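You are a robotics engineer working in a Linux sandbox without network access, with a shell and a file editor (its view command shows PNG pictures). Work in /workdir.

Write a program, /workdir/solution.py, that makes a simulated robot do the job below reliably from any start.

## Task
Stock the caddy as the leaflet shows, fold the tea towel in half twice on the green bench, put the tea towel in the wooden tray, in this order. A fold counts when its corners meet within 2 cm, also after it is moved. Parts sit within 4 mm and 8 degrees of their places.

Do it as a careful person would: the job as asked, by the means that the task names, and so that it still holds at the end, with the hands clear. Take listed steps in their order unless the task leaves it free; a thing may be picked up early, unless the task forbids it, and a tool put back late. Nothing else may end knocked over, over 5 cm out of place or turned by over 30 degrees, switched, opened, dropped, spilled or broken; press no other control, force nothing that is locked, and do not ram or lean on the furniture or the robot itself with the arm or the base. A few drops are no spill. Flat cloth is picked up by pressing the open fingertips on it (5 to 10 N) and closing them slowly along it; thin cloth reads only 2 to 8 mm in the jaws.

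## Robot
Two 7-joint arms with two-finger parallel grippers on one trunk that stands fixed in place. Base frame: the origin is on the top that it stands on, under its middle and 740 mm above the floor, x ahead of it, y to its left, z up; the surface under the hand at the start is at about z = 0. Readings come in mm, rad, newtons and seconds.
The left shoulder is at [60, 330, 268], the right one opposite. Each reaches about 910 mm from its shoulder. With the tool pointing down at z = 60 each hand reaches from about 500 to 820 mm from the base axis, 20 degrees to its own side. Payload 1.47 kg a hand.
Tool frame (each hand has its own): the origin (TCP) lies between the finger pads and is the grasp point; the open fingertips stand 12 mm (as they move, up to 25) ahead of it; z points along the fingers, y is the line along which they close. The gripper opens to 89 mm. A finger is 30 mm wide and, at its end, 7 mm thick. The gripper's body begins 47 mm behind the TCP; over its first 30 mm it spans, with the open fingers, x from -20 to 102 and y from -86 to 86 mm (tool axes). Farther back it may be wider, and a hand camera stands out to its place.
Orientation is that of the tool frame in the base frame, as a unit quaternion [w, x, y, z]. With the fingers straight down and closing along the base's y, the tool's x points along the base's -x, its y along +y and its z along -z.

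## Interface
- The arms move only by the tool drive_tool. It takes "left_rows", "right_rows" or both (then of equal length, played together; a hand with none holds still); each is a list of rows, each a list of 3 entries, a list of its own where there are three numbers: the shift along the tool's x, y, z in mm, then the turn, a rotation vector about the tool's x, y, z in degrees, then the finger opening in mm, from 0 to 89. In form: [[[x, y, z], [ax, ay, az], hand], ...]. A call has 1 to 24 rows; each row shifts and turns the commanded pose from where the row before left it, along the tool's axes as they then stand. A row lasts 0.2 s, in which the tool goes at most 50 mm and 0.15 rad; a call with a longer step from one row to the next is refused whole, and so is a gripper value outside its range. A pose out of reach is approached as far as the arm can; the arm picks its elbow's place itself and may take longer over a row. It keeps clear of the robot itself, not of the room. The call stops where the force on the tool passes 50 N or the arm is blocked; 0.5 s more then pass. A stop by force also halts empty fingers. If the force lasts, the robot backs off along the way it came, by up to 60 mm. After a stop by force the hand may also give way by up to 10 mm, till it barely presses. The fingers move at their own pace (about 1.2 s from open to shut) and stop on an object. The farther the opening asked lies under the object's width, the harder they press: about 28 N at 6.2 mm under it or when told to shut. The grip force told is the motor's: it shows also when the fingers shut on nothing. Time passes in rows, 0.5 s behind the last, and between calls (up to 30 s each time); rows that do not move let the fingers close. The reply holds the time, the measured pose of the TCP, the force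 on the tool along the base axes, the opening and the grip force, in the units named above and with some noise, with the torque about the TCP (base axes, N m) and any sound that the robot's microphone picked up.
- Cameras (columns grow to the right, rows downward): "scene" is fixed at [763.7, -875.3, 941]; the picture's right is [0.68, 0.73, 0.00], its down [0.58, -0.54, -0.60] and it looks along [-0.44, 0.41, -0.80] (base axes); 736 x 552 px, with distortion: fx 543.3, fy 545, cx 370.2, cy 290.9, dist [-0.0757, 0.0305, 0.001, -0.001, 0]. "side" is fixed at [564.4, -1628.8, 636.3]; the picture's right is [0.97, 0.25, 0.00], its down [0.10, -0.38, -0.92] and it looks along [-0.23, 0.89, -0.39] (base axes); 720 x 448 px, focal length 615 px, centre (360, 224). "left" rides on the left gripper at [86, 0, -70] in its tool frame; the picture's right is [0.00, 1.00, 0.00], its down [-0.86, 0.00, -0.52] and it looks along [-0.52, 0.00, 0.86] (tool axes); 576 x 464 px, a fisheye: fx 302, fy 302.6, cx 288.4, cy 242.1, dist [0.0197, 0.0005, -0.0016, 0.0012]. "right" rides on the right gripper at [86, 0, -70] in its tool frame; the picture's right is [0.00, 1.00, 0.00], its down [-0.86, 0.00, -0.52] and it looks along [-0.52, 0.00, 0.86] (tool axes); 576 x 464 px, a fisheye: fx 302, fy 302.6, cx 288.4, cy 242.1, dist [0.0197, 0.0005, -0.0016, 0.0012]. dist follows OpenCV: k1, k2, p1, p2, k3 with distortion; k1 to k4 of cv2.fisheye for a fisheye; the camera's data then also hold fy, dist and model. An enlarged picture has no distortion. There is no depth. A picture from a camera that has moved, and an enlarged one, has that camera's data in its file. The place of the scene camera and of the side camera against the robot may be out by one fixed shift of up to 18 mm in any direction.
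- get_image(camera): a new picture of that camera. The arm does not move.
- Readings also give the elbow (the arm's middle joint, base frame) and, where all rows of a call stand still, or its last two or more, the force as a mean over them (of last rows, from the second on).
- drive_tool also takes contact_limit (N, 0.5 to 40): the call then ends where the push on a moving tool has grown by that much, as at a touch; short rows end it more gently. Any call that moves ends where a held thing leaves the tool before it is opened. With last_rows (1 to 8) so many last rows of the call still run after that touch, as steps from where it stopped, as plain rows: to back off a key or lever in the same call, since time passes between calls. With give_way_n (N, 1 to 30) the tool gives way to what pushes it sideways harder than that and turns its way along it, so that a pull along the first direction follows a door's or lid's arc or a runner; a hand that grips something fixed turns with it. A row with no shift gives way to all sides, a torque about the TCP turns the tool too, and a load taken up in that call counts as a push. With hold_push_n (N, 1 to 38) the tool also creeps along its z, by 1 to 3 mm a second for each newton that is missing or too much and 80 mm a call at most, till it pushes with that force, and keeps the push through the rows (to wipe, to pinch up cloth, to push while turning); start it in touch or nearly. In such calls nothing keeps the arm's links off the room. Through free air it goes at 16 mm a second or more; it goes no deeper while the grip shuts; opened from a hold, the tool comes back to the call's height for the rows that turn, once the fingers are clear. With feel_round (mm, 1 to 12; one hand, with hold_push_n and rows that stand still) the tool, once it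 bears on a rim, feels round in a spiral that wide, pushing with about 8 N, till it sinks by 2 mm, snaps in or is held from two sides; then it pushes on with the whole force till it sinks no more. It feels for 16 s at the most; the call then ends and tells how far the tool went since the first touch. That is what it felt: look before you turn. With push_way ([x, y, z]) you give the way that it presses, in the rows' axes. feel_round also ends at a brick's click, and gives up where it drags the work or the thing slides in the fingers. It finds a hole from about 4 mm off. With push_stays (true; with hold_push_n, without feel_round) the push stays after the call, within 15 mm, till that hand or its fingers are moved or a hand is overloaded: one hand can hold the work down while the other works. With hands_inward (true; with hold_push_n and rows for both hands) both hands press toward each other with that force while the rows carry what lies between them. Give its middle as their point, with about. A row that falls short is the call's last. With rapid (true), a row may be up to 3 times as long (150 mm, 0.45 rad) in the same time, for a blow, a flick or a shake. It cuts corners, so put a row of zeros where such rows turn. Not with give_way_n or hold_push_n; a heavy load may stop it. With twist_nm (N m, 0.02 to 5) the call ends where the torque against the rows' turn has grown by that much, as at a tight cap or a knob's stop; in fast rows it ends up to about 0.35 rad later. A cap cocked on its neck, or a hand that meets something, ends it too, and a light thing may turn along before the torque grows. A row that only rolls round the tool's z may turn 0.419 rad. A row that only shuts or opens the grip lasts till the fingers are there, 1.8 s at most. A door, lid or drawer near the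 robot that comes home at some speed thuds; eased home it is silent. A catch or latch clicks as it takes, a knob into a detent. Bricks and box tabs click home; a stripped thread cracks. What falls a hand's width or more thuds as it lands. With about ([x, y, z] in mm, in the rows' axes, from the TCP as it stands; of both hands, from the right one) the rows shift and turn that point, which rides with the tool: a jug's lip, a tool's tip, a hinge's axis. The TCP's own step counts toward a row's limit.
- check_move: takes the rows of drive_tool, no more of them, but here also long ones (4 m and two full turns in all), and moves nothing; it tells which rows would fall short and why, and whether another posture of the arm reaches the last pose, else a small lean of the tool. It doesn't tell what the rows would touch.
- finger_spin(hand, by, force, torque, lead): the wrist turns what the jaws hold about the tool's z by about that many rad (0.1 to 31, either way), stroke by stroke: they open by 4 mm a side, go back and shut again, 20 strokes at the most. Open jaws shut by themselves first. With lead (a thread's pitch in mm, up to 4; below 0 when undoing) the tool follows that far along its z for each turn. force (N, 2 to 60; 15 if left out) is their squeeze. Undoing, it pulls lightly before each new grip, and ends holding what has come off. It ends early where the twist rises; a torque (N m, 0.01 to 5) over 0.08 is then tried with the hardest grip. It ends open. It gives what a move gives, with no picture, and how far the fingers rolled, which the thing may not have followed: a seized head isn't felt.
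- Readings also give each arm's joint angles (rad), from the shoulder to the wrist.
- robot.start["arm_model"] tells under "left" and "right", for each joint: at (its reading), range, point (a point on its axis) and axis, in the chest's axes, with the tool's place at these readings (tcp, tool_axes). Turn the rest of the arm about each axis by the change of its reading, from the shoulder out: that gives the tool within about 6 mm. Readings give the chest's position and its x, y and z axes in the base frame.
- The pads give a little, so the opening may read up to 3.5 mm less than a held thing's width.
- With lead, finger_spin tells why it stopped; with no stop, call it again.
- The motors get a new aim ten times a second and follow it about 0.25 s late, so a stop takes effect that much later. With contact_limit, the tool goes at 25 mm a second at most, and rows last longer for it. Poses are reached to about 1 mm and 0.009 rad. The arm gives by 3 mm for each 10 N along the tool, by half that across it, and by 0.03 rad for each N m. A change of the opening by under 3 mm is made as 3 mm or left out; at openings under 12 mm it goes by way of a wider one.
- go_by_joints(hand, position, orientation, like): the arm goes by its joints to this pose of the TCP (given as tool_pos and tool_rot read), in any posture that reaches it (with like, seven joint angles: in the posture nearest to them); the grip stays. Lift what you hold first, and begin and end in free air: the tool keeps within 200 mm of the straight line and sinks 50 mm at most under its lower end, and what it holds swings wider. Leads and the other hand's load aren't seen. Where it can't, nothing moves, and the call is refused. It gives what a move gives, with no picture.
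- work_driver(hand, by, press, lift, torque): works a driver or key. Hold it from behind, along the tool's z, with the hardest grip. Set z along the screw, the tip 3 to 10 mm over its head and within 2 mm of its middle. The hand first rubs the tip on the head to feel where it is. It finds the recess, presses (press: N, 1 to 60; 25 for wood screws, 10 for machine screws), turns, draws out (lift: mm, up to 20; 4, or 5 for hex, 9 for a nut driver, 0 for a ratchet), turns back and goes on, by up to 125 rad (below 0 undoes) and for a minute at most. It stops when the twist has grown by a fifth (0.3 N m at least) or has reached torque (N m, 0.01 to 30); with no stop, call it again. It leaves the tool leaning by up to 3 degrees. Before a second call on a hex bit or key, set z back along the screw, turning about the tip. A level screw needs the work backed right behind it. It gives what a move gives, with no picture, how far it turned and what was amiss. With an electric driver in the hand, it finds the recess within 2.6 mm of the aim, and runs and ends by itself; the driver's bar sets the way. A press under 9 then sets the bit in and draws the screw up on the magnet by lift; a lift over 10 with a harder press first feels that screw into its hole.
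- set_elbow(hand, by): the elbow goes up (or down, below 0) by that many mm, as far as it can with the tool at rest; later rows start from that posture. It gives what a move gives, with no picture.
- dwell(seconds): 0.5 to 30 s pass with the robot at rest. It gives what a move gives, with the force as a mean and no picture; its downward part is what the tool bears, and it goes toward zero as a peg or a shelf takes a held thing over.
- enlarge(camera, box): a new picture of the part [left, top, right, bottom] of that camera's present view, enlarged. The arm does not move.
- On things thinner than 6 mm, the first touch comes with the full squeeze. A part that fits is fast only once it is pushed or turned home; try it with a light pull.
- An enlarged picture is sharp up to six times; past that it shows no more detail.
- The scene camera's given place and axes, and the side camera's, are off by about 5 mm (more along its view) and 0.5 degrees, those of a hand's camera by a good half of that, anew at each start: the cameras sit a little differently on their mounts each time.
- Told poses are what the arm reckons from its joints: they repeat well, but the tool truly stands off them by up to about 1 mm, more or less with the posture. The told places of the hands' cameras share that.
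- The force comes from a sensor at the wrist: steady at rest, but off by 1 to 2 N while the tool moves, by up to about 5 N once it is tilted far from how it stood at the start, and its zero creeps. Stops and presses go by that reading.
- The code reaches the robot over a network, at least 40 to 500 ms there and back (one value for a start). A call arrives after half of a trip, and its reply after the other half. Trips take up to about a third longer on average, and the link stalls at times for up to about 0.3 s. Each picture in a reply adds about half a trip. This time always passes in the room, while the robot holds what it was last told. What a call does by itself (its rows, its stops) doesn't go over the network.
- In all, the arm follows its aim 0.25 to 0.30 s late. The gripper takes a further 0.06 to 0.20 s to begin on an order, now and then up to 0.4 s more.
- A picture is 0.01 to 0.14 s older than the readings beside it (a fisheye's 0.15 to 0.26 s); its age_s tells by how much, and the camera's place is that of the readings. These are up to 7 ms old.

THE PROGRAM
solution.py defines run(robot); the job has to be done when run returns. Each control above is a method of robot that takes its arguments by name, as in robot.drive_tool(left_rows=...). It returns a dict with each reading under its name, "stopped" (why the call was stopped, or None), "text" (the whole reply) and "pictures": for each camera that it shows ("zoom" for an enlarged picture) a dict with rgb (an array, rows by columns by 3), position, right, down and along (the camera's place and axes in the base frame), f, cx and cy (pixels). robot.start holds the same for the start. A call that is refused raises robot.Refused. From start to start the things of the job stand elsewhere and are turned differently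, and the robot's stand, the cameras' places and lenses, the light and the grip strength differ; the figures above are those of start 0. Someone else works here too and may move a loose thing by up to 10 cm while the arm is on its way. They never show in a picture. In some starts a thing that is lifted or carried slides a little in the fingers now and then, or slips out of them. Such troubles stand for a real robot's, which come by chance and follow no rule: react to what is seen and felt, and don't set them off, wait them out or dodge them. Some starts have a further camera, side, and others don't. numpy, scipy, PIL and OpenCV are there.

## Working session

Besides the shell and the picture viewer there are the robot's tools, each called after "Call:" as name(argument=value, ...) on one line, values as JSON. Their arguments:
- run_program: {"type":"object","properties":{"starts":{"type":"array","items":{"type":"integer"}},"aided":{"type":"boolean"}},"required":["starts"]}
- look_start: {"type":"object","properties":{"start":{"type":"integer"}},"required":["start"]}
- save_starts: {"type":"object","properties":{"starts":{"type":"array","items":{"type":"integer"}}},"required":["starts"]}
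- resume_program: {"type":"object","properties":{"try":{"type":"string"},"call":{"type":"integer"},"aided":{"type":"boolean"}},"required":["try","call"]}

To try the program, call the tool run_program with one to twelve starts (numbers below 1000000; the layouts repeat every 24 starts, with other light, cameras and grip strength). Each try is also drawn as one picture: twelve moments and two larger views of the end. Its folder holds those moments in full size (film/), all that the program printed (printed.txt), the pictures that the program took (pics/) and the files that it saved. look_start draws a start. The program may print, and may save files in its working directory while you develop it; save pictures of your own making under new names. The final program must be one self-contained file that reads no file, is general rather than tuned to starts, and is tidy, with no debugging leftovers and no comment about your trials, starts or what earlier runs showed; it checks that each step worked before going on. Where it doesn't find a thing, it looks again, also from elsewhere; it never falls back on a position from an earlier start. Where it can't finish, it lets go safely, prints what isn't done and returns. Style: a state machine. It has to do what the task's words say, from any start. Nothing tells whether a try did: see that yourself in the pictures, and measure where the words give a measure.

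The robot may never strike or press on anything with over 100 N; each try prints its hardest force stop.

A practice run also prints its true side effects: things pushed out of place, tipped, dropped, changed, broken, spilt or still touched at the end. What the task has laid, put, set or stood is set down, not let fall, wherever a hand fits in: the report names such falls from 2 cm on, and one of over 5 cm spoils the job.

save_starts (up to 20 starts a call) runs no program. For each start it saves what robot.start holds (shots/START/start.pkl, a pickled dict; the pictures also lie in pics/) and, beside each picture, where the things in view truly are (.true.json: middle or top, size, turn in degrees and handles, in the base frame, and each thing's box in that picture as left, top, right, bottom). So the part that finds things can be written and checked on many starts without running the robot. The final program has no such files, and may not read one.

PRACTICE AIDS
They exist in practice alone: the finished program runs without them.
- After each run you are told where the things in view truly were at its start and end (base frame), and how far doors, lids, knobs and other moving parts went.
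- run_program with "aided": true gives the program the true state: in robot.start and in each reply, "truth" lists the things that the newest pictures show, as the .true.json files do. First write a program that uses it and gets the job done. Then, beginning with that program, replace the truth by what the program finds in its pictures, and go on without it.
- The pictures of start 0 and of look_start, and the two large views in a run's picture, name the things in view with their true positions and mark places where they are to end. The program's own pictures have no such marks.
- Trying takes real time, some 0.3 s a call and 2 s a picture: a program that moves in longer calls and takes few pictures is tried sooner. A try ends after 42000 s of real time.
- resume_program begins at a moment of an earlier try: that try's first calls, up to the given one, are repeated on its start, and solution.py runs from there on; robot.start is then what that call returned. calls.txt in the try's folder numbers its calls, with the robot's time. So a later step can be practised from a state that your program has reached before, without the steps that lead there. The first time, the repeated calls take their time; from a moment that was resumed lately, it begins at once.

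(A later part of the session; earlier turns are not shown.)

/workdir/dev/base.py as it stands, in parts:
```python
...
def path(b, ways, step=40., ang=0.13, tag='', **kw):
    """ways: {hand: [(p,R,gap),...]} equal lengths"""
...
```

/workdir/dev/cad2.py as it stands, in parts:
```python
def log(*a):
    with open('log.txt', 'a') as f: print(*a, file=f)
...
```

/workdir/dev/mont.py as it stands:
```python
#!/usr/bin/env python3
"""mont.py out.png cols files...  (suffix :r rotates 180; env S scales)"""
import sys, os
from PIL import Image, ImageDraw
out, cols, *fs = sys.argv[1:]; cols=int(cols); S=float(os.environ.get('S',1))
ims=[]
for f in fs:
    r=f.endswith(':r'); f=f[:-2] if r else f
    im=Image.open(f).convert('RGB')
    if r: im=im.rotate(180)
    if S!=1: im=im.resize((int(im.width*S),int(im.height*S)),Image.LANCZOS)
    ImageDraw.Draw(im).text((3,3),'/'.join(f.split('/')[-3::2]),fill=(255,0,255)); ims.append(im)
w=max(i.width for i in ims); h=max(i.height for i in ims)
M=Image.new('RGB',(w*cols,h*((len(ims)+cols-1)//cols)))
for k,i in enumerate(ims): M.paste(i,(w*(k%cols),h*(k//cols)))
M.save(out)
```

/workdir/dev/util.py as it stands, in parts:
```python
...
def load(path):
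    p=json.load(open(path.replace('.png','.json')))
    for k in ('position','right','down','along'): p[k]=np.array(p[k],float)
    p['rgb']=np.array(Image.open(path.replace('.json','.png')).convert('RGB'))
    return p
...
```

Call:
run_program(starts=[1,4,5,6,7,9,10,13,15,16,19,20], aided=true)

```text
start 1: the program ran to its end; ended at 256 s after 160 calls; force stops 0; side effects: none; picture: runs/018_start1/film.png
truly, at the start (base frame, mm): paint caddy middle [147.0, -657.0, 23.0], turned 92.0 degrees; rinsing beaker middle [303.0, -824.0, 35.0], turned 66.0 degrees; purple paint bottle middle [423.0, -820.0, 50.0], turned -157.0 degrees; orange paint bottle middle [456.0, -681.0, 50.0], turned -160.0 degrees; black paint bottle middle [254.0, -734.0, 50.0], turned -140.0 degrees; stubby brush middle [398.0, -617.0, 22.0], turned 79.0 degrees; stubby brush middle [406.0, -576.0, 22.0], turned 79.0 degrees; stubby brush middle [414.0, -534.0, 22.0], turned 79.0 degrees; tea towel middle [300.0, -306.0, 1.0], its own corners [[449.0, -121.0, 1.0], [166.0, -119.0, 1.0], [157.0, -482.0, 1.0], [441.0, -484.0, 1.0]], 100% lying open; green bench top [170.0, -280.0, 0.0], turned 90.0 degrees; towel tray top [320.0, 10.0, 5.0], turned 90.0 degrees; wooden tray middle [320.0, 10.0, 15.0], turned 90.0 degrees; leaflet middle [-40.0, -644.0, 133.0], turned 94.0 degrees
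truly, at the end (base frame, mm): paint caddy middle [147.0, -657.0, 23.0], turned 92.0 degrees; rinsing beaker middle [168.0, -742.0, 55.0], turned 69.0 degrees; purple paint bottle middle [166.0, -676.0, 70.0], turned -157.0 degrees; orange paint bottle middle [165.0, -622.0, 70.0], turned -160.0 degrees; black paint bottle middle [163.0, -411.0, 18.0], turned -179.0 degrees; stubby brush middle [112.0, -623.0, 83.0], turned 97.0 degrees; stubby brush middle [114.0, -678.0, 83.0], turned 102.0 degrees; stubby brush middle [58.0, -486.0, 6.0], turned 178.0 degrees; tea towel middle [299.0, -305.0, 1.0], its own corners [[449.0, -121.0, 1.0], [166.0, -119.0, 1.0], [155.0, -474.0, 1.0], [438.0, -485.0, 1.0]], 100% lying open; green bench top [170.0, -280.0, 0.0], turned 90.0 degrees; towel tray top [320.0, 10.0, 5.0], turned 90.0 degrees; wooden tray middle [320.0, 10.0, 15.0], turned 90.0 degrees; brush rest middle [415.0, -578.0, 12.0], turned 79.0 degrees

start 4: the program ran to its end; ended at 278 s after 162 calls; force stops 0; side effects: none; picture: runs/018_start4/film.png
truly, at the start (base frame, mm): paint caddy middle [155.0, -664.0, 23.0], turned 78.0 degrees; rinsing beaker middle [307.0, -774.0, 35.0], turned 100.0 degrees; purple paint bottle middle [331.0, -856.0, 50.0], turned -142.0 degrees; orange paint bottle middle [398.0, -725.0, 50.0], turned -159.0 degrees; black paint bottle middle [317.0, -693.0, 50.0], turned 168.0 degrees; stubby brush middle [431.0, -611.0, 22.0], turned 112.0 degrees; stubby brush middle [416.0, -572.0, 22.0], turned 112.0 degrees; stubby brush middle [401.0, -533.0, 22.0], turned 112.0 degrees; tea towel middle [300.0, -306.0, 1.0], its own corners [[449.0, -121.0, 1.0], [166.0, -119.0, 1.0], [157.0,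 -482.0, 1.0], [441.0, -484.0, 1.0]], 100% lying open; green bench top [170.0, -280.0, 0.0], turned 90.0 degrees; towel tray top [320.0, 10.0, 5.0], turned 90.0 degrees; leaflet middle [-37.0, -630.0, 133.0], turned 90.0 degrees; wooden tray middle [320.0, 10.0, 15.0], turned 90.0 degrees
truly, at the end (base frame, mm): paint caddy middle [154.0, -662.0, 23.0], turned 78.0 degrees; rinsing beaker middle [160.0, -750.0, 61.0], turned 42.0 degrees; purple paint bottle middle [150.0, -681.0, 84.0], turned -144.0 degrees; orange paint bottle middle [162.0, -627.0, 84.0], turned -163.0 degrees; black paint bottle middle [163.0, -566.0, 65.0], turned -172.0 degrees; stubby brush middle [114.0, -673.0, 83.0], turned 44.0 degrees; stubby brush middle [77.0, -562.0, 73.0], turned 72.0 degrees; stubby brush middle [126.0, -618.0, 83.0], turned 66.0 degrees; tea towel middle [300.0, -306.0, 1.0], its own corners [[449.0, -121.0, 1.0], [166.0, -119.0, 1.0], [157.0, -482.0, 1.0], [441.0, -484.0, 1.0]], 100% lying open; green bench top [170.0, -280.0, 0.0], turned 90.0 degrees; towel tray top [320.0, 10.0, 5.0], turned 90.0 degrees; wooden tray middle [320.0, 10.0, 15.0], turned 90.0 degrees; brush rest middle [425.0, -568.0, 12.0], turned 112.0 degrees

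start 5: the program ran to its end; ended at 277 s after 166 calls; force stops 1, the hardest at 55 N; side effects: none; picture: runs/018_start5/film.png
truly, at the start (base frame, mm): paint caddy middle [169.0, -615.0, 23.0], turned 91.0 degrees; rinsing beaker middle [196.0, -850.0, 35.0], turned 82.0 degrees; purple paint bottle middle [465.0, -760.0, 50.0], turned -170.0 degrees; orange paint bottle middle [393.0, -692.0, 50.0], turned 168.0 degrees; black paint bottle middle [335.0, -712.0, 50.0], turned 172.0 degrees; stubby brush middle [430.0, -621.0, 22.0], turned 82.0 degrees; stubby brush middle [436.0, -580.0, 22.0], turned 82.0 degrees; stubby brush middle [442.0, -538.0, 22.0], turned 82.0 degrees; tea towel middle [300.0, -306.0, 1.0], its own corners [[449.0, -121.0, 1.0], [166.0, -119.0, 1.0], [157.0, -482.0, 1.0], [440.0, -485.0, 1.0]], 100% lying open; green bench top [170.0, -280.0, 0.0], turned 90.0 degrees; towel tray top [320.0, 10.0, 5.0], turned 90.0 degrees; leaflet middle [-44.0, -644.0, 133.0], turned 95.0 degrees; wooden tray middle [320.0, 10.0, 15.0], turned 90.0 degrees
truly, at the end (base frame, mm): paint caddy middle [167.0, -610.0, 23.0], turned 90.0 degrees; rinsing beaker middle [192.0, -695.0, 68.0], turned 79.0 degrees; purple paint bottle middle [155.0, -594.0, 61.0], turned -179.0 degrees; orange paint bottle middle [315.0, -580.0, 17.0], turned 88.0 degrees; black paint bottle middle [185.0, -518.0, 70.0], turned 37.0 degrees; stubby brush middle [132.0, -630.0, 83.0], turned 79.0 degrees; stubby brush middle [131.0, -575.0, 83.0], turned 56.0 degrees; stubby brush middle [133.0, -518.0, 83.0], turned 101.0 degrees; tea towel middle [300.0, -306.0, 1.0], its own corners [[449.0, -121.0, 1.0], [166.0, -119.0, 1.0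], [157.0, -482.0, 1.0], [440.0, -485.0, 1.0]], 100% lying open; green bench top [170.0, -280.0, 0.0], turned 90.0 degrees; towel tray top [320.0, 10.0, 5.0], turned 90.0 degrees; wooden tray middle [320.0, 10.0, 15.0], turned 90.0 degrees; brush rest middle [446.0, -581.0, 12.0], turned 82.0 degrees

start 6: the program ran to its end; ended at 268 s after 163 calls; force stops 0; side effects: none; picture: runs/018_start6/film.png
truly, at the start (base frame, mm): paint caddy middle [143.0, -642.0, 23.0], turned 84.0 degrees; rinsing beaker middle [298.0, -745.0, 35.0], turned 74.0 degrees; purple paint bottle middle [330.0, -871.0, 50.0], turned -179.0 degrees; orange paint bottle middle [451.0, -732.0, 50.0], turned -169.0 degrees; black paint bottle middle [381.0, -713.0, 50.0], turned -158.0 degrees; stubby brush middle [391.0, -611.0, 22.0], turned 57.0 degrees; stubby brush middle [414.0, -576.0, 22.0], turned 57.0 degrees; stubby brush middle [437.0, -541.0, 22.0], turned 57.0 degrees; tea towel middle [300.0, -306.0, 1.0], its own corners [[449.0, -121.0, 1.0], [166.0, -119.0, 1.0], [157.0, -482.0, 1.0], [440.0, -485.0, 1.0]], 100% lying open; green bench top [170.0, -280.0, 0.0], turned 90.0 degrees; towel tray top [320.0, 10.0, 5.0], turned 90.0 degrees; leaflet middle [-59.0, -673.0, 133.0], turned 89.0 degrees; wooden tray middle [320.0, 10.0, 15.0], turned 90.0 degrees
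truly, at the end (base frame, mm): paint caddy middle [142.0, -645.0, 23.0], turned 83.0 degrees; rinsing beaker middle [157.0, -731.0, 68.0], turned 74.0 degrees; purple paint bottle middle [157.0, -666.0, 70.0], turned -178.0 degrees; orange paint bottle middle [165.0, -612.0, 70.0], turned 175.0 degrees; black paint bottle middle [135.0, -572.0, 61.0], turned 88.0 degrees; stubby brush middle [120.0, -548.0, 83.0], turned 95.0 degrees; stubby brush middle [51.0, -604.0, 76.0], turned 107.0 degrees; stubby brush middle [107.0, -660.0, 83.0], turned 84.0 degrees; tea towel middle [300.0, -306.0, 1.0], its own corners [[449.0, -121.0, 1.0], [166.0, -119.0, 1.0], [157.0, -482.0, 1.0], [440.0, -485.0, 1.0]], 100% lying open; green bench top [170.0, -280.0, 0.0], turned 90.0 degrees; towel tray top [320.0, 10.0, 5.0], turned 90.0 degrees; wooden tray middle [320.0, 10.0, 15.0], turned 90.0 degrees; brush rest middle [422.0, -582.0, 12.0], turned 57.0 degrees

start 7: the program ran to its end; ended at 281 s after 171 calls; force stops 0; side effects: none; picture: runs/018_start7/film.png
truly, at the start (base frame, mm): paint caddy middle [219.0, -618.0, 23.0], turned 92.0 degrees; rinsing beaker middle [310.0, -783.0, 35.0], turned 95.0 degrees; purple paint bottle middle [396.0, -845.0, 50.0], turned 180.0 degrees; orange paint bottle middle [417.0, -736.0, 50.0], turned 161.0 degrees; black paint bottle middle [352.0, -685.0, 50.0], turned 157.0 degrees; stubby brush middle [406.0, -604.0, 22.0], turned 65.0 degrees; stubby brush middle [424.0, -566.0, 22.0], turned 65.0 degrees; stubby brush middle [442.0, -528.0, 22.0], turned 65.0 degrees; tea towel middle [300.0, -306.0, 1.0], its own corners [[449.0, -121.0, 1.0], [166.0, -119.0, 1.0], [157.0, -482.0, 1.0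], [441.0, -484.0, 1.0]], 100% lying open; green bench top [170.0, -280.0, 0.0], turned 90.0 degrees; towel tray top [320.0, 10.0, 5.0], turned 90.0 degrees; leaflet middle [-28.0, -660.0, 133.0], turned 89.0 degrees; wooden tray middle [320.0, 10.0, 15.0], turned 90.0 degrees
truly, at the end (base frame, mm): paint caddy middle [219.0, -619.0, 23.0], turned 92.0 degrees; rinsing beaker middle [240.0, -702.0, 55.0], turned 140.0 degrees; purple paint bottle middle [237.0, -639.0, 70.0], turned -180.0 degrees; orange paint bottle middle [235.0, -581.0, 70.0], turned 162.0 degrees; black paint bottle middle [235.0, -526.0, 70.0], turned 154.0 degrees; stubby brush middle [183.0, -528.0, 83.0], turned 101.0 degrees; stubby brush middle [184.0, -583.0, 83.0], turned 103.0 degrees; stubby brush middle [186.0, -640.0, 83.0], turned 97.0 degrees; tea towel middle [300.0, -306.0, 1.0], its own corners [[449.0, -121.0, 1.0], [166.0, -119.0, 1.0], [157.0, -482.0, 1.0], [441.0, -484.0, 1.0]], 100% lying open; green bench top [170.0, -280.0, 0.0], turned 90.0 degrees; towel tray top [320.0, 10.0, 5.0], turned 90.0 degrees; wooden tray middle [320.0, 10.0, 15.0], turned 90.0 degrees; brush rest middle [433.0, -570.0, 12.0], turned 65.0 degrees

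start 9: the program ran to its end; ended at 187 s after 119 calls; force stops 0; side effects: none; picture: runs/018_start9/film.png
truly, at the start (base frame, mm): paint caddy middle [178.0, -684.0, 23.0], turned 83.0 degrees; rinsing beaker middle [354.0, -740.0, 35.0], turned 63.0 degrees; purple paint bottle middle [305.0, -844.0, 50.0], turned -164.0 degrees; orange paint bottle middle [434.0, -734.0, 50.0], turned 160.0 degrees; black paint bottle middle [291.0, -612.0, 50.0], turned -154.0 degrees; stubby brush middle [407.0, -618.0, 22.0], turned 68.0 degrees; stubby brush middle [422.0, -579.0, 22.0], turned 68.0 degrees; stubby brush middle [438.0, -540.0, 22.0], turned 68.0 degrees; tea towel middle [300.0, -306.0, 1.0], its own corners [[449.0, -121.0, 1.0], [166.0, -119.0, 1.0], [157.0, -482.0, 1.0], [440.0, -485.0, 1.0]], 100% lying open; green bench top [170.0, -280.0, 0.0], turned 90.0 degrees; towel tray top [320.0, 10.0, 5.0], turned 90.0 degrees; leaflet middle [-30.0, -638.0, 133.0], turned 84.0 degrees; wooden tray middle [320.0, 10.0, 15.0], turned 90.0 degrees
truly, at the end (base frame, mm): paint caddy middle [180.0, -683.0, 23.0], turned 81.0 degrees; rinsing beaker middle [184.0, -769.0, 55.0], turned 63.0 degrees; purple paint bottle middle [304.0, -847.0, 50.0], turned -167.0 degrees; orange paint bottle middle [434.0, -734.0, 50.0], turned 160.0 degrees; black paint bottle middle [291.0, -612.0, 50.0], turned -154.0 degrees; stubby brush middle [143.0, -697.0, 83.0], turned 43.0 degrees; stubby brush middle [161.0, -587.0, 83.0], turned 65.0 degrees; stubby brush middle [152.0, -642.0, 83.0], turned 83.0 degrees; tea towel middle [300.0, -306.0, 1.0], its own corners [[449.0, -121.0, 1.0], [166.0, -119.0, 1.0], [157.0, -482.0,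 1.0], [440.0, -485.0, 1.0]], 100% lying open; green bench top [170.0, -280.0, 0.0], turned 90.0 degrees; towel tray top [320.0, 10.0, 5.0], turned 90.0 degrees; wooden tray middle [320.0, 10.0, 15.0], turned 90.0 degrees; brush rest middle [431.0, -584.0, 12.0], turned 68.0 degrees

start 10: the program ran to its end; ended at 195 s after 116 calls; force stops 0; side effects: none; picture: runs/018_start10/film.png
truly, at the start (base frame, mm): paint caddy middle [178.0, -628.0, 23.0], turned 94.0 degrees; rinsing beaker middle [213.0, -796.0, 35.0], turned 102.0 degrees; purple paint bottle middle [417.0, -809.0, 50.0], turned 150.0 degrees; orange paint bottle middle [431.0, -737.0, 50.0], turned 170.0 degrees; black paint bottle middle [348.0, -700.0, 50.0], turned 149.0 degrees; stubby brush middle [424.0, -620.0, 22.0], turned 76.0 degrees; stubby brush middle [434.0, -579.0, 22.0], turned 76.0 degrees; stubby brush middle [444.0, -539.0, 22.0], turned 76.0 degrees; tea towel middle [300.0, -306.0, 1.0], its own corners [[449.0, -121.0, 1.0], [166.0, -119.0, 1.0], [157.0, -482.0, 1.0], [440.0, -485.0, 1.0]], 100% lying open; green bench top [170.0, -280.0, 0.0], turned 90.0 degrees; towel tray top [320.0, 10.0, 5.0], turned 90.0 degrees; leaflet middle [-37.0, -640.0, 133.0], turned 82.0 degrees; wooden tray middle [320.0, 10.0, 15.0], turned 90.0 degrees
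truly, at the end (base frame, mm): paint caddy middle [178.0, -627.0, 23.0], turned 94.0 degrees; rinsing beaker middle [202.0, -710.0, 55.0], turned 180.0 degrees; purple paint bottle middle [420.0, -810.0, 50.0], turned 152.0 degrees; orange paint bottle middle [431.0, -737.0, 50.0], turned 170.0 degrees; black paint bottle middle [348.0, -700.0, 50.0], turned 149.0 degrees; stubby brush middle [214.0, -637.0, 51.0], turned 99.0 degrees; stubby brush middle [138.0, -538.0, 83.0], turned 101.0 degrees; stubby brush middle [142.0, -593.0, 83.0], turned 92.0 degrees; tea towel middle [300.0, -306.0, 1.0], its own corners [[449.0, -121.0, 1.0], [166.0, -119.0, 1.0], [157.0, -482.0, 1.0], [440.0, -485.0, 1.0]], 100% lying open; green bench top [170.0, -280.0, 0.0], turned 90.0 degrees; towel tray top [320.0, 10.0, 5.0], turned 90.0 degrees; wooden tray middle [320.0, 10.0, 15.0], turned 90.0 degrees; brush rest middle [444.0, -582.0, 12.0], turned 76.0 degrees

start 13: the program ran to its end; ended at 198 s after 117 calls; force stops 0; side effects: none; picture: runs/018_start13/film.png
truly, at the start (base frame, mm): paint caddy middle [226.0, -684.0, 23.0], turned 94.0 degrees; rinsing beaker middle [336.0, -772.0, 35.0], turned 97.0 degrees; purple paint bottle middle [461.0, -800.0, 50.0], turned 158.0 degrees; orange paint bottle middle [388.0, -683.0, 50.0], turned 170.0 degrees; black paint bottle middle [334.0, -698.0, 50.0], turned -171.0 degrees; stubby brush middle [422.0, -604.0, 22.0], turned 95.0 degrees; stubby brush middle [418.0, -562.0, 22.0], turned 95.0 degrees; stubby brush middle [415.0, -520.0, 22.0], turned 95.0 degrees; tea towel middle [300.0, -306.0, 1.0], its own corners [[449.0, -121.0, 1.0], [166.0, -119.0, 1.0], [157.0, -482.0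, 1.0], [441.0, -484.0, 1.0]], 100% lying open; green bench top [170.0, -280.0, 0.0], turned 90.0 degrees; towel tray top [320.0, 10.0, 5.0], turned 90.0 degrees; leaflet middle [28.0, -632.0, 133.0], turned 85.0 degrees; wooden tray middle [320.0, 10.0, 15.0], turned 90.0 degrees
truly, at the end (base frame, mm): paint caddy middle [226.0, -684.0, 23.0], turned 94.0 degrees; rinsing beaker middle [251.0, -767.0, 55.0], turned 52.0 degrees; purple paint bottle middle [277.0, -700.0, 61.0], turned 94.0 degrees; orange paint bottle middle [386.0, -685.0, 50.0], turned 166.0 degrees; black paint bottle middle [344.0, -698.0, 52.0], turned -169.0 degrees; stubby brush middle [422.0, -604.0, 22.0], turned 95.0 degrees; stubby brush middle [190.0, -650.0, 83.0], turned 37.0 degrees; stubby brush middle [170.0, -509.0, 29.0], turned -113.0 degrees; tea towel middle [300.0, -306.0, 1.0], its own corners [[449.0, -121.0, 1.0], [166.0, -119.0, 1.0], [157.0, -482.0, 1.0], [441.0, -484.0, 1.0]], 100% lying open; green bench top [170.0, -280.0, 0.0], turned 90.0 degrees; towel tray top [320.0, 10.0, 5.0], turned 90.0 degrees; wooden tray middle [320.0, 10.0, 15.0], turned 90.0 degrees; brush rest middle [428.0, -562.0, 12.0], turned 95.0 degrees; leaflet middle [27.0, -632.0, 133.0], turned 85.0 degrees

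start 15: the program ran to its end; ended at 302 s after 182 calls; force stops 0; side effects: none; picture: runs/018_start15/film.png
truly, at the start (base frame, mm): paint caddy middle [171.0, -685.0, 23.0], turned 103.0 degrees; rinsing beaker middle [465.0, -712.0, 35.0], turned 69.0 degrees; purple paint bottle middle [351.0, -866.0, 50.0], turned 149.0 degrees; orange paint bottle middle [395.0, -726.0, 50.0], turned -175.0 degrees; black paint bottle middle [326.0, -681.0, 50.0], turned 170.0 degrees; stubby brush middle [392.0, -627.0, 22.0], turned 97.0 degrees; stubby brush middle [387.0, -585.0, 22.0], turned 97.0 degrees; stubby brush middle [382.0, -544.0, 22.0], turned 97.0 degrees; tea towel middle [300.0, -306.0, 1.0], its own corners [[449.0, -121.0, 1.0], [166.0, -119.0, 1.0], [157.0, -482.0, 1.0], [440.0, -485.0, 1.0]], 100% lying open; green bench top [170.0, -280.0, 0.0], turned 90.0 degrees; towel tray top [320.0, 10.0, 5.0], turned 90.0 degrees; wooden tray middle [320.0, 10.0, 15.0], turned 90.0 degrees; leaflet middle [-29.0, -668.0, 133.0], turned 89.0 degrees
truly, at the end (base frame, mm): paint caddy middle [176.0, -690.0, 23.0], turned 103.0 degrees; rinsing beaker middle [205.0, -769.0, 62.0], turned 155.0 degrees; purple paint bottle middle [199.0, -704.0, 70.0], turned 168.0 degrees; orange paint bottle middle [186.0, -649.0, 70.0], turned -160.0 degrees; black paint bottle middle [307.0, -557.0, 17.0], turned -76.0 degrees; stubby brush middle [148.0, -716.0, 83.0], turned 43.0 degrees; stubby brush middle [75.0, -675.0, 77.0], turned 108.0 degrees; stubby brush middle [122.0, -607.0, 83.0], turned 115.0 degrees; tea towel middle [300.0, -306.0, 1.0], its own corners [[449.0, -121.0, 1.0], [166.0, -119.0, 1.0], [157.0, -482.0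, 1.0], [440.0, -485.0, 1.0]], 100% lying open; green bench top [170.0, -280.0, 0.0], turned 90.0 degrees; towel tray top [320.0, 10.0, 5.0], turned 90.0 degrees; wooden tray middle [320.0, 10.0, 15.0], turned 90.0 degrees; brush rest middle [410.0, -582.0, 12.0], turned 88.0 degrees

start 16: the program crashed; ended at 76 s after 58 calls; force stops 0; side effects: none; picture: runs/018_start16/film.png
truly, at the start (base frame, mm): paint caddy middle [212.0, -659.0, 23.0], turned 92.0 degrees; rinsing beaker middle [323.0, -823.0, 35.0], turned 84.0 degrees; purple paint bottle middle [414.0, -818.0, 50.0], turned -161.0 degrees; orange paint bottle middle [439.0, -722.0, 50.0], turned 141.0 degrees; black paint bottle middle [322.0, -684.0, 50.0], turned 158.0 degrees; stubby brush middle [394.0, -626.0, 22.0], turned 101.0 degrees; stubby brush middle [386.0, -585.0, 22.0], turned 101.0 degrees; stubby brush middle [377.0, -544.0, 22.0], turned 101.0 degrees; tea towel middle [300.0, -306.0, 1.0], its own corners [[449.0, -121.0, 1.0], [166.0, -119.0, 1.0], [157.0, -482.0, 1.0], [440.0, -485.0, 1.0]], 100% lying open; green bench top [170.0, -280.0, 0.0], turned 90.0 degrees; towel tray top [320.0, 10.0, 5.0], turned 90.0 degrees; leaflet middle [7.0, -716.0, 133.0], turned 81.0 degrees; wooden tray middle [320.0, 10.0, 15.0], turned 90.0 degrees; brush rest middle [396.0, -583.0, 12.0], turned 101.0 degrees
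truly, at the end (base frame, mm): paint caddy middle [212.0, -659.0, 23.0], turned 92.0 degrees; rinsing beaker middle [323.0, -823.0, 35.0], turned 84.0 degrees; purple paint bottle middle [414.0, -818.0, 50.0], turned -161.0 degrees; orange paint bottle middle [439.0, -722.0, 50.0], turned 141.0 degrees; black paint bottle middle [322.0, -684.0, 50.0], turned 158.0 degrees; stubby brush middle [394.0, -626.0, 22.0], turned 101.0 degrees; stubby brush middle [176.0, -625.0, 83.0], turned 97.0 degrees; stubby brush middle [174.0, -568.0, 83.0], turned 96.0 degrees; tea towel middle [300.0, -306.0, 1.0], its own corners [[449.0, -121.0, 1.0], [166.0, -119.0, 1.0], [157.0, -482.0, 1.0], [440.0, -485.0, 1.0]], 100% lying open; green bench top [170.0, -280.0, 0.0], turned 90.0 degrees; towel tray top [320.0, 10.0, 5.0], turned 90.0 degrees; brush rest middle [396.0, -583.0, 12.0], turned 101.0 degrees; wooden tray middle [320.0, 10.0, 15.0], turned 90.0 degrees; leaflet middle [7.0, -716.0, 133.0], turned 81.0 degrees
Traceback (most recent call last):
  File "solution.py", line 598, in run
    gohome(); update(look('home'))
    ~~~~~~^^
  File "solution.py", line 594, in gohome
    A.reading = robot.go_by_joints(hand=H, position=home.p.tolist(), orientation=np.roll(Rotation.from_matrix(home.R).as_quat(), 1).tolist(), like=like.tolist()); st('joints', home)
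                ~~~~~~~~~~~~~~~~~~^^^^^^^^^^^^^^^^^^^^^^^^^^^^^^^^^^^^^^^^^^^^^^^^^^^^^^^^^^^^^^^^^^^^^^^^^^^^^^^^^^^^^^^^^^^^^^^^^^^^^^^^^^^^^^^^^^^^^^^^^^^^^^^
Refused: it found no way there; nothing moved

start 19: the program ran to its end; ended at 315 s after 165 calls; force stops 0; side effects: none; picture: runs/018_start19/film.png
truly, at the start (base frame, mm): paint caddy middle [193.0, -616.0, 23.0], turned 87.0 degrees; rinsing beaker middle [319.0, -763.0, 35.0], turned 96.0 degrees; purple paint bottle middle [433.0, -795.0, 50.0], turned -178.0 degrees; orange paint bottle middle [402.0, -708.0, 50.0], turned 168.0 degrees; black paint bottle middle [244.0, -771.0, 50.0], turned -176.0 degrees; stubby brush middle [356.0, -625.0, 22.0], turned 67.0 degrees; stubby brush middle [373.0, -587.0, 22.0], turned 67.0 degrees; stubby brush middle [389.0, -548.0, 22.0], turned 67.0 degrees; tea towel middle [300.0, -306.0, 1.0], its own corners [[449.0, -121.0, 1.0], [166.0, -119.0, 1.0], [157.0, -482.0, 1.0], [440.0, -485.0, 1.0]], 100% lying open; green bench top [170.0, -280.0, 0.0], turned 90.0 degrees; towel tray top [320.0, 10.0, 5.0], turned 90.0 degrees; leaflet middle [-32.0, -612.0, 133.0], turned 82.0 degrees; wooden tray middle [320.0, 10.0, 15.0], turned 90.0 degrees; brush rest middle [382.0, -591.0, 12.0], turned 67.0 degrees
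truly, at the end (base frame, mm): paint caddy middle [193.0, -616.0, 23.0], turned 87.0 degrees; rinsing beaker middle [207.0, -703.0, 55.0], turned 81.0 degrees; purple paint bottle middle [210.0, -636.0, 70.0], turned -174.0 degrees; orange paint bottle middle [212.0, -580.0, 70.0], turned 169.0 degrees; black paint bottle middle [219.0, -447.0, 36.0], turned 174.0 degrees; stubby brush middle [158.0, -634.0, 83.0], turned 81.0 degrees; stubby brush middle [161.0, -578.0, 83.0], turned 76.0 degrees; stubby brush middle [164.0, -523.0, 83.0], turned 93.0 degrees; tea towel middle [299.0, -305.0, 1.0], its own corners [[449.0, -121.0, 1.0], [166.0, -119.0, 1.0], [157.0, -480.0, 1.0], [439.0, -485.0, 1.0]], 100% lying open; green bench top [170.0, -280.0, 0.0], turned 90.0 degrees; towel tray top [320.0, 10.0, 5.0], turned 90.0 degrees; brush rest middle [382.0, -590.0, 12.0], turned 67.0 degrees; wooden tray middle [320.0, 10.0, 15.0], turned 90.0 degrees

start 20: the program ran to its end; ended at 275 s after 176 calls; force stops 0; side effects: none; picture: runs/018_start20/film.png
truly, at the start (base frame, mm): paint caddy middle [181.0, -690.0, 23.0], turned 106.0 degrees; rinsing beaker middle [368.0, -773.0, 35.0], turned 101.0 degrees; purple paint bottle middle [396.0, -847.0, 50.0], turned 149.0 degrees; orange paint bottle middle [405.0, -677.0, 50.0], turned -170.0 degrees; black paint bottle middle [314.0, -700.0, 50.0], turned 156.0 degrees; stubby brush middle [428.0, -615.0, 22.0], turned 85.0 degrees; stubby brush middle [432.0, -573.0, 22.0], turned 85.0 degrees; stubby brush middle [436.0, -531.0, 22.0], turned 85.0 degrees; tea towel middle [300.0, -306.0, 1.0], its own corners [[449.0, -121.0, 1.0], [166.0, -119.0, 1.0], [157.0, -482.0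, 1.0], [440.0, -485.0, 1.0]], 100% lying open; green bench top [170.0, -280.0, 0.0], turned 90.0 degrees; towel tray top [320.0, 10.0, 5.0], turned 90.0 degrees; leaflet middle [-48.0, -686.0, 133.0], turned 87.0 degrees; wooden tray middle [320.0, 10.0, 15.0], turned 90.0 degrees
truly, at the end (base frame, mm): paint caddy middle [181.0, -695.0, 23.0], turned 106.0 degrees; rinsing beaker middle [222.0, -772.0, 55.0], turned 146.0 degrees; purple paint bottle middle [204.0, -708.0, 70.0], turned 165.0 degrees; orange paint bottle middle [187.0, -655.0, 70.0], turned -155.0 degrees; black paint bottle middle [173.0, -600.0, 70.0], turned 170.0 degrees; stubby brush middle [153.0, -723.0, 83.0], turned 49.0 degrees; stubby brush middle [123.0, -615.0, 83.0], turned 111.0 degrees; stubby brush middle [57.0, -705.0, 6.0], turned 178.0 degrees; tea towel middle [300.0, -306.0, 1.0], its own corners [[449.0, -121.0, 1.0], [166.0, -119.0, 1.0], [157.0, -482.0, 1.0], [440.0, -485.0, 1.0]], 100% lying open; green bench top [170.0, -280.0, 0.0], turned 90.0 degrees; towel tray top [320.0, 10.0, 5.0], turned 90.0 degrees; wooden tray middle [320.0, 10.0, 15.0], turned 90.0 degrees; brush rest middle [442.0, -574.0, 12.0], turned 85.0 degrees
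```

```bash
cd /workdir; for r in $(ls -dv runs/018*); do echo "== $r"; grep -E '^##' $r/log.txt | grep -vE '^## (grip|brush$|beaker$|[a-z]* bottle$)' | sed -E 's/^## //; s/ q \[.*//; s/stopped in row ([0-9]+).*(much|changed)[a-z ]*/S\1 /; s/\[[-0-9., ]*\] +(err|F)/\1/; s/ gap .*//' | cut -c1-110 | head -0; grep -E 'MOVED|LOST|NO PLAN|TEXT' $r/log.txt | cut -c1-200 | head -5; done
```

```text
== runs/018_start1
## MOVED brush [  58. -486.    6.] 90.0 []
## MOVED brush [  58. -486.    6.] 90.0 []
## MOVED brush [  58. -486.    6.] 90.0 []
## MOVED brush [  58. -486.    6.] 90.0 []
## MOVED brush [  58. -486.    6.] 90.0 []
== runs/018_start4
## MOVED brush [  77. -563.   73.] 90.0 []
## MOVED brush [  77. -563.   73.] 90.0 []
## MOVED brush [  76. -563.   73.] 90.0 []
## MOVED brush [  76. -563.   73.] 90.0 []
## MOVED brush [  76. -563.   73.] 90.0 []
== runs/018_start5
## CADDY MOVED [ 168. -611.    0.]
## MOVED brush [ 134. -519.   83.] 0.0 []
## MOVED brush [ 134. -519.   83.] 0.0 []
## MOVED brush [ 134. -518.   83.] 0.0 []
## MOVED brush [ 134. -518.   83.] 0.0 []
== runs/018_start6
## CADDY MOVED [ 144. -645.    0.]
## MOVED brush [  52. -595.   75.] 90.0 []
## MOVED brush [  52. -595.   75.] 90.0 []
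## MOVED brush [  52. -595.   75.] 90.0 []
## MOVED brush [  52. -595.   75.] 90.0 []
== runs/018_start7
== runs/018_start9
## CADDY MOVED [ 180. -683.    0.]
## MOVED brush [ 161. -587.   83.] 0.0 []
## MOVED brush [ 161. -587.   83.] 0.0 []
## TEXT clock: 178.1
## LOST
== runs/018_start10
## MOVED brush [ 174. -650.  109.] 0.0 []
## MOVED brush [ 174. -650.  109.] 0.0 []
## MOVED brush [ 214. -637.   51.] 90.0 []
## MOVED brush [ 214. -637.   51.] 90.0 []
## TEXT clock: 190.6
== runs/018_start13
## MOVED brush [ 170. -509.   29.] 90.0 []
## MOVED brush [ 170. -509.   29.] 90.0 []
## MOVED brush [ 170. -509.   29.] 90.0 []
## NO PLAN brush
## MOVED brush [ 170. -509.   29.] 90.0 []
== runs/018_start15
## MOVED brush [  71. -672.   79.] 90.0 []
## MOVED brush [  71. -672.   79.] 90.0 []
## MOVED brush [  71. -672.   79.] 90.0 []
## MOVED brush [  71. -672.   79.] 90.0 []
## MOVED beaker [ 414. -786.   35.] 0.0 [array([ 465., -712.,   35.])]
== runs/018_start16
== runs/018_start19
== runs/018_start20
## MOVED brush [  57. -705.    6.] 90.0 []
## MOVED brush [  57. -705.    6.] 90.0 []
## MOVED brush [  57. -705.    6.] 90.0 []
## MOVED brush [  57. -705.    6.] 90.0 []
## CADDY MOVED [ 181. -692.    0.]
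```

```bash
cd /workdir
cat > tmp/an.py <<'E'
import re,glob
for r in sorted(glob.glob('/workdir/runs/018_*'),key=lambda s:int(s.split('start')[1])):
    out=[];
    for l in open(r+'/log.txt'):
        m=re.match(r'## (brush|beaker|\w+ bottle)$',l.strip())
        if m: out.append('\n  '+m[1][:6])
        m=re.match(r'## try off ([\d.]+) \(([\d.]+), \[(.*?)\]\) depth ([-\d.]+) [\d.]+ (stopped)?',l)
        if m: out.append('(%s)%s%s'%(','.join(m[3].split()),m[4],'S' if m[5] else ''))
        m=re.match(r'## feel .* err (\[.*?\])',l)
        if m: out.append('FEEL'+m[1].replace(' ',''))
        m=re.match(r'## seat ([-\d.]+)',l)
        if m: out.append('seat'+m[1])
        m=re.match(r'   truly held \[(.*)\]',l)
        if m and (not m[1] or max(abs(float(x)) for x in re.findall(r'[-\d.]+',m[1]))>1.6): out.append('HELD'+m[1].replace(' ',''))
    print(r.split('_')[1],' '.join(out))
E
python3 tmp/an.py; grep -h -A8 TEXT runs/018_start9/log.txt | head -0; grep -h -B1 -A1 '## feel' runs/018_start4/log.txt | cut -c1-330 | head -6
```

```text
start1 
  brush (3.,-0.9)-0.7S FEEL[5.0,-5.1,33.5] seat41.1 
  brush (2.4,0.)2.9S FEEL[2.2,-0.3,-1.0] seat7.2 
  brush (0.4,-2.5)0.2S FEEL[0.0,-0.0,-0.8] seat7.3 
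  beaker (1.4,-3.1)0.4S (1.2,-1.2)8.7 seat19.7 
  purple (-0.6,2.8)0.7S (-0.2,2.3)0.6S (-0.3,1.4)8.6 seat19.6 
  orange (3.1,-2.5)-0.8S (2.3,-1.2)9.3 seat20.9 
  black  (-0.3,-3.9)-0.6S FEEL[0.8,-4.8,24.6] seat44.5
start4 
  brush (1.8,2.3)-0.0S FEEL[2.3,3.0,31.1] seat34.2 
  brush (0.6,-3.3)0.6S (0.1,-2.6)0.6S (0.1,-1.)1.9S (-0.3,-1.6)8.8 seat7.0 
  brush (-2.1,-0.6)1.6S (-2.4,-0.6)9.2 seat7.6 
  beaker (-1.9,2.2)-0.1S FEEL[0.2,4.8,18.2] seat37.8 
  purple (-0.6,2.5)0.4S FEEL[2.4,0.2,22.2] seat41.9 
  orange (2.9,1.9)0.3S FEEL[4.3,-1.8,22.8] seat42.7 
  black  (2.3,1.5)-0.4S FEEL[5.5,-2.5,24.2] seat44.2
start5 
  brush (0.4,2.6)-0.2S FEEL[2.7,4.4,-6.7] seat-4.6 
  brush (-2.1,1.9)9.0 seat8.4 
  brush (-2.1,-1.9)1.1S (-2.4,-1.1)0.9S (-0.9,-1.1)1.2S (-1.,-0.1)8.1 seat6.7 
  beaker (-1.,-3.)0.1S (-1.,-0.6)3.3S (-0.6,-2.7)0.6S (-0.3,0.2)4.6S (0.6,-0.1)5.5S seat39.0 
  purple HELD[-0.4,0.4,-4.7] (3.1,-2.3)-5.0S FEEL[2.4,-3.0,27.6] seat47.4 
  orange HELD[-10.0,0.2,3.2] (8.9,-6.2)-23.2S FEEL[5.6,-6.5,49.1] seat68.8 
  black  (-2.4,-1.6)8.2 seat20.2
start6 
  brush (-2.5,-2.7)0.4S FEEL[2.4,-2.7,-1.7] seat6.4 
  brush (2.6,0.2)0.2S FEEL[-4.0,-2.6,33.3] seat41.0 
  brush (-1.7,-2.7)-0.0S FEEL[-1.6,1.1,-0.8] seat7.2 
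  beaker HELD[-1.7,0.1,-0.5] (-3.1,0.1)-0.0S (-2.2,-0.7)0.6S (-1.5,1.3)0.9S (-0.9,-0.7)1.4S (0.7,-0.4)5.8S seat39.1 
  purple (2.9,-2.6)1.0S FEEL[0.1,-0.2,-0.9] seat19.1 
  orange (3.1,-2.)1.1S (2.5,-1.3)9.2 seat19.1 
  black  (2.5,2.)0.2S FEEL[0.1,-0.4,22.6] seat42.6
start7 
  brush (-0.4,-3.6)0.3S FEEL[0.9,-0.1,-1.5] seat6.5 
  brush (1.5,-3.4)0.3S FEEL[0.5,0.2,-1.7] seat6.4 
  brush (1.9,-3.2)0.2S (0.7,-1.6)8.5 seat7.9 
  beaker (-1.3,2.3)0.1S (-1.3,-0.1)3.8S (-0.9,1.9)0.2S (-0.1,-0.1)4.3S (0.3,-0.6)9.3 seat19.9 
  purple (-0.9,-2.3)0.5S (-1.4,-2.)8.4 seat19.8 
  orange (3.1,-0.3)0.0S (2.5,0.2)-0.3S (1.4,0.1)0.0S (1.4,-0.3)0.1S (-0.2,0.2)8.9 seat20.1 
  black  (2.1,2.1)0.7S FEEL[6.0,-0.3,22.5] seat42.5
start9 
  brush (2.1,-2.5)0.8S (1.3,-0.9)2.3S (1.1,-1.6)1.7S (0.8,-0.1)8.2 seat7.3 
  brush (-0.2,2.7)-0.1S (-0.5,1.5)9.2 seat8.0 
  brush HELD[-1.9,0.3,0.2] (2.1,-0.3)1.6S FEEL[2.6,-1.9,0.0] seat8.3 
  beaker (0.5,2.9)0.3S FEEL[0.3,2.5,-0.5] seat19.2 
  purple HELD
start10 
  brush (0.6,-3.6)1.1S FEEL[-1.7,0.7,-2.3] seat5.8 
  brush (2.,2.1)2.1S (1.5,1.6)8.3 seat7.7 
  brush (0.3,-3.9)0.5S FEEL[0.5,-4.1,34.7] seat42.6 
  beaker (3.9,-0.9)0.7S (2.,-0.2)1.3S (2.6,-0.2)1.5S (-0.3,-0.1)5.8S seat39.1 
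  purple HELD
start13 
  brush (3.2,-1.6)0.6S FEEL[5.5,-4.7,30.4] seat29.3 
  brush (-3.2,1.4)0.2S (-1.7,0.4)0.4S (-1.1,0.2)9.1 seat7.6 
  beaker (1.9,2.)0.3S (1.4,1.2)8.5 seat19.7 
  purple (-3.5,-1.)0.3S FEEL[-5.7,-4.3,22.5] seat42.5 
  orange HELD
start15 
  brush (-1.2,3.1)0.5S FEEL[1.1,-0.2,-2.2] seat5.6 
  brush (3.,1.1)0.9S (1.7,-0.2)1.5S (1.7,0.5)1.6S (0.5,0.3)1.7S (-0.4,-0.2)1.9S FEEL[0.9,-3.1,27.3] seat8.4 
  brush (-1.4,-3.3)0.9S FEEL[-1.8,-0.4,-1.8] seat6.4 
  beaker 
  beaker HELD[3.5,-0.3,-0.3] (-1.1,2.4)-0.1S (-0.8,1.8)0.4S (-1.,1.6)1.2S (0.1,1.7)1.2S (0.2,-0.7)1.3S FEEL[-2.8,-4.9,17.8] seat36.5 
  purple HELD[-0.1,-0.2,-3.1] (1.5,1.7)8.6 seat23.4 
  orange (3.2,-1.5)-0.9S (2.6,-0.1)9.1 seat21.1 
  black  (-3.5,0.7)-0.4S FEEL[-3.4,0.4,23.4] seat43.2
start16 
  brush (3.,0.5)-0.9S (2.2,-0.3)-0.5S (1.7,0.6)-0.5S (1.1,0.)9.0 seat8.7 
  brush (-2.8,-1.3)9.4 seat7.8
start19 
  brush (2.1,-2.2)0.3S (1.9,-1.6)0.2S (0.9,-1.3)0.7S (0.6,-0.8)9.0 seat7.4 
  brush HELD[-0.6,0.1,1.7] (-1.,3.3)1.6S (-0.1,1.4)9.0 seat5.4 
  brush (3.4,1.)-0.4S (2.3,0.5)-0.2S (1.6,0.3)8.9 seat8.1 
  beaker (0.3,3.5)-0.5S FEEL[0.6,-0.2,-0.4] seat19.7 
  purple (0.6,3.)0.3S FEEL[2.4,0.5,-0.9] seat19.1 
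  orange (-1.3,2.8)0.9S (-0.8,1.6)8.8 seat19.4 
  black  (-0.2,-3.5)0.3S FEEL[0.0,-2.6,22.7] seat42.7
start20 
  brush HELD[0.0,-1.0,2.2] (-3.3,0.8)1.7S (-2.3,0.8)2.0S (-1.3,0.1)3.3S (-0.5,0.2)9.1 seat6.4 
  brush (2.5,1.1)0.4S FEEL[3.6,2.1,33.9] seat41.4 
  brush (2.7,1.1)1.0S (1.2,1.4)1.1S (0.9,0.6)9.7 seat7.0 
  beaker (-1.6,-2.5)2.6S (0.2,-1.6)9.1 seat19.9 
  purple (0.2,2.5)8.1 seat19.8 
  orange (-3.,1.2)0.5S (-1.9,0.9)0.6S (-1.1,0.7)0.6S (-0.9,0.3)9.0 seat19.5 
  black  (-1.9,1.5)0.2S (-1.6,1.1)0.1S (-1.5,1.)0.5S (-0.2,0.8)0.2S (0.3,-0.5)1.0S FEEL[0.2,-0.6,-0.7] seat19.3
## try off 3.2 (2.9, [1.8 2.3]) depth -0.0 34.1 stopped in row 4 (right hand): the force on the tool changed by as much as  [157.9, -569.1, 123.1]  F [0.6, 0.2, -0.9] gap 12.0 16.6 q [0.71, 0.98, -1.6, 2.45, 0.36, 1.39, -1.14]
## feel 51.3  [157.9, -567.9, 117.1] err [2.3, 3.0, 31.1] 1.29deg F [-1.8, -3.0, 7.0] gap 12.0 17.0 q [0.7, 0.95, -1.57, 2.45, 0.35, 1.38, -1.09]
##  clock: 51.3 left_tool_pos: [539.4, 90.2, 270.2] left_tool_rot: [0.0, 0.0, 1.0, 0.0] left_wrist_force: [0.0, 0.2, -0.1] left_mean force: [-0.05, 0.14, 0.0] left_ft_torque: [-0.02, 0.0, -0.01] left_finger_gap: 88.8 left_finger_force: 0.0 left_joint angles: [0.276, 0.206, 0.211, 1.67, -0.045, 1.271, -2
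--
## try off 3.2 (2.9, [-1.9  2.2]) depth -0.1 139.1 stopped in row 4 (right hand): the force on the tool changed by as much as  [153.0, -748.7, 105.2]  F [-0.1, 0.2, -0.2] gap 50.1 21.6 q [0.04, 0.35, -1.41, 2.34, 0.49, 0.8, -1.71]
## feel 149.5 stopped in row 3 (right hand): it sank and bears again, or is held from two [155.1, -746.1, 98.3] err [0.2, 4.8, 18.2] 1.27deg F [-0.2, 0.0, -0.1] gap 50.1 21.8 q [0.03, 0.34, -1.38, 2.36, 0.48, 0.78, -1.68]
```

```bash
cd /workdir; for k in 9 10 13; do echo == $k; grep -vE '^## MOVED|^(left|right)_|^chest' runs/018_start$k/log.txt | tail -12 | head -9 | sed -E 's/ q \[.*//' | cut -c1-220; done; echo; grep -E 'grip' runs/018_start*/log.txt | sed -E 's/.*start([0-9]+).*gap ([0-9.]+) ([0-9.]+) q.*/\1:\2\/\3/' | tr '\n' ' '
```

```text
== 9
## purple bottle
pre 170.6  [304.6, -844.5, 175.6] err [-0.4, -0.5, -1.4] 0.36deg F [0.2, 0.2, -0.1] gap 36.7 0.0
down 174.3  [303.6, -844.5, 107.8] err [-1.4, -0.5, 0.8] 0.60deg F [-0.2, 0.1, 0.0] gap 36.7 0.1
## grip 176.6  [304.5, -843.6, 108.0] err [-0.5, 0.4, 1.0] 0.57deg F [-0.1, 0.0, 0.2] gap 25.3 26.8
lift 178.1 stopped in row 5 (right hand): the held thing left the tool; the commanded  [305.2, -844.2, 166.2] err [0.2, -0.2, -0.8] 0.32deg F [0.5, 0.3, -0.5] gap 15.2 0.1
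## TEXT clock: 178.1
right joints allow a turn about the tool's z of: [4.887, -1.745]
stopped in row 5 (right hand): the held thing left the tool; the commanded pose is now the measured one
hover 181.4  [194.4, -705.3, 164.2] err [-0.2, 0.3, 0.2] 0.26deg F [0.0, 0.4, 0.2] gap 17.6 0.1
== 10
pre 180.5  [417.5, -808.4, 176.1] err [0.5, 0.6, -0.9] 0.28deg F [0.3, 0.1, 0.2] gap 36.9 0.1
down 184.4  [417.2, -808.8, 106.3] err [0.2, 0.2, -0.7] 0.41deg F [0.3, -0.1, 0.0] gap 36.9 0.1
## grip 186.5  [417.0, -808.7, 107.3] err [0.0, 0.3, 0.3] 0.41deg F [0.2, -0.1, 0.2] gap 25.2 26.2
lift 188.2  [417.6, -809.2, 167.3] err [0.6, -0.2, 0.3] 0.43deg F [0.4, 0.0, -0.9] gap 25.2 26.6
hover 190.6 stopped in row 4 (right hand): the held thing left the tool; the commanded  [385.1, -784.0, 223.7] err [187.7, -137.3, 59.7] 0.16deg F [0.4, 0.5, 0.4] gap 17.9 0.0
## TEXT clock: 190.6
right joints allow a turn about the tool's z of: [4.712, -1.92]
heard: thud
stopped in row 4 (right hand): the held thing left the tool; the commanded pose is now the measured one
== 13
## orange bottle
pre 182.1  [387.8, -682.6, 177.4] err [-0.2, 0.4, 0.4] 0.43deg F [-0.4, -0.3, 0.2] gap 36.4 0.1
down 186.0  [388.0, -681.9, 106.6] err [0.0, 1.1, -0.4] 0.21deg F [-0.4, -0.2, 0.1] gap 36.4 0.0
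## grip 188.0  [388.8, -682.6, 106.6] err [0.8, 0.4, -0.4] 0.21deg F [-0.1, -0.3, 0.3] gap 25.2 16.2
lift 189.6 stopped in row 6 (right hand): the held thing left the tool; the commanded  [387.0, -682.3, 167.0] err [-1.0, 0.7, -0.0] 0.21deg F [-0.5, 0.0, 0.1] gap 18.0 0.2
## TEXT clock: 189.6
right joints allow a turn about the tool's z of: [4.887, -1.745]
stopped in row 6 (right hand): the held thing left the tool; the commanded pose is now the measured one
hover 193.6  [241.2, -646.4, 163.5] err [-0.2, 0.4, -0.5] 0.16deg F [-0.3, -0.2, 0.3] gap 18.0 0.0

1:12.0/18.6 1:12.0/22.5 1:11.7/23.3 1:50.1/20.5 1:24.9/25.5 1:25.2/25.3 1:26.1/26.4 10:12.0/18.5 10:12.0/18.4 10:11.7/23.8 10:49.1/17.1 10:25.2/26.2 13:12.1/18.5 13:12.1/16.2 13:48.8/16.4 13:25.2/16.9 13:25.2/16.2 15:12.1/16.3 15:12.1/15.8 15:12.1/24.3 15:42.8/0.1 15:50.0/23.7 15:25.2/23.2 15:25.2/22.7 15:24.8/22.3 16:12.0/27.7 16:12.0/16.8 19:12.0/20.5 19:12.0/13.1 19:12.0/20.7 19:49.6/20.6 19:25.2/20.3 19:25.2/19.7 19:25.2/20.7 20:11.9/27.8 20:11.9/18.8 20:11.9/28.0 20:50.0/27.0 20:25.2/26.5 20:24.8/26.7 20:24.8/27.1 4:12.0/16.2 4:12.0/17.1 4:12.0/18.4 4:50.1/21.1 4:26.0/20.2 4:25.2/20.7 4:25.2/21.0 5:12.0/16.3 5:12.0/16.6 5:12.0/16.6 5:49.7/16.9 5:25.2/18.3 5:25.2/16.2 5:25.2/16.5 6:12.0/28.0 6:12.0/17.8 6:12.0/17.4 6:49.2/21.6 6:25.2/26.9 6:24.7/26.7 6:25.2/26.1 7:12.0/17.5 7:12.0/17.9 7:12.0/17.7 7:50.0/17.6 7:25.6/15.2 7:25.6/15.7 7:25.2/15.1 9:12.1/24.4 9:12.1/23.9 9:12.1/23.7 9:49.9/22.5 9:25.3/26.8 
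```

```bash
cd /workdir
cat > dev/data.py <<'E'
import pickle, glob, os, json, numpy as np
from PIL import Image
def records(run):
    """records of shots.pkl with the pictures' rgb attached"""
    R = pickle.load(open(run+'/shots.pkl','rb'))
    files = [f for f in sorted(glob.glob(run+'/pics/*.png')) if not os.path.basename(f).startswith('000') and ('right' in os.path.basename(f) or 'zoom' in f)]
    i = 0
    for r in R:
        for p in r['pics']:
            j = json.load(open(files[i].replace('.png','.json'))); assert np.allclose(j['position'], p['position']) and abs(j['f']-p['f']) < .1, files[i]
            p['file'] = files[i]; i += 1
    return R
def rgb(p):
    if 'rgb' not in p: p['rgb'] = np.array(Image.open(p['file']).convert('RGB'))
    return p
RUNS = {int(r.split('start')[1]): r for r in glob.glob('/workdir/runs/018_*')}
E
python3 - <<'E'
import sys; sys.path.insert(0,'/workdir/dev')
from data import *
fs=[]
for k in sorted(RUNS):
    R=records(RUNS[k]); fs.append([r for r in R if r['tag']=='home'][0]['pics'][0]['file'])
os.system('S=0.66 python3 dev/mont.py tmp/a.png 4 '+' '.join(fs))
E
```

```text
(no output)
```

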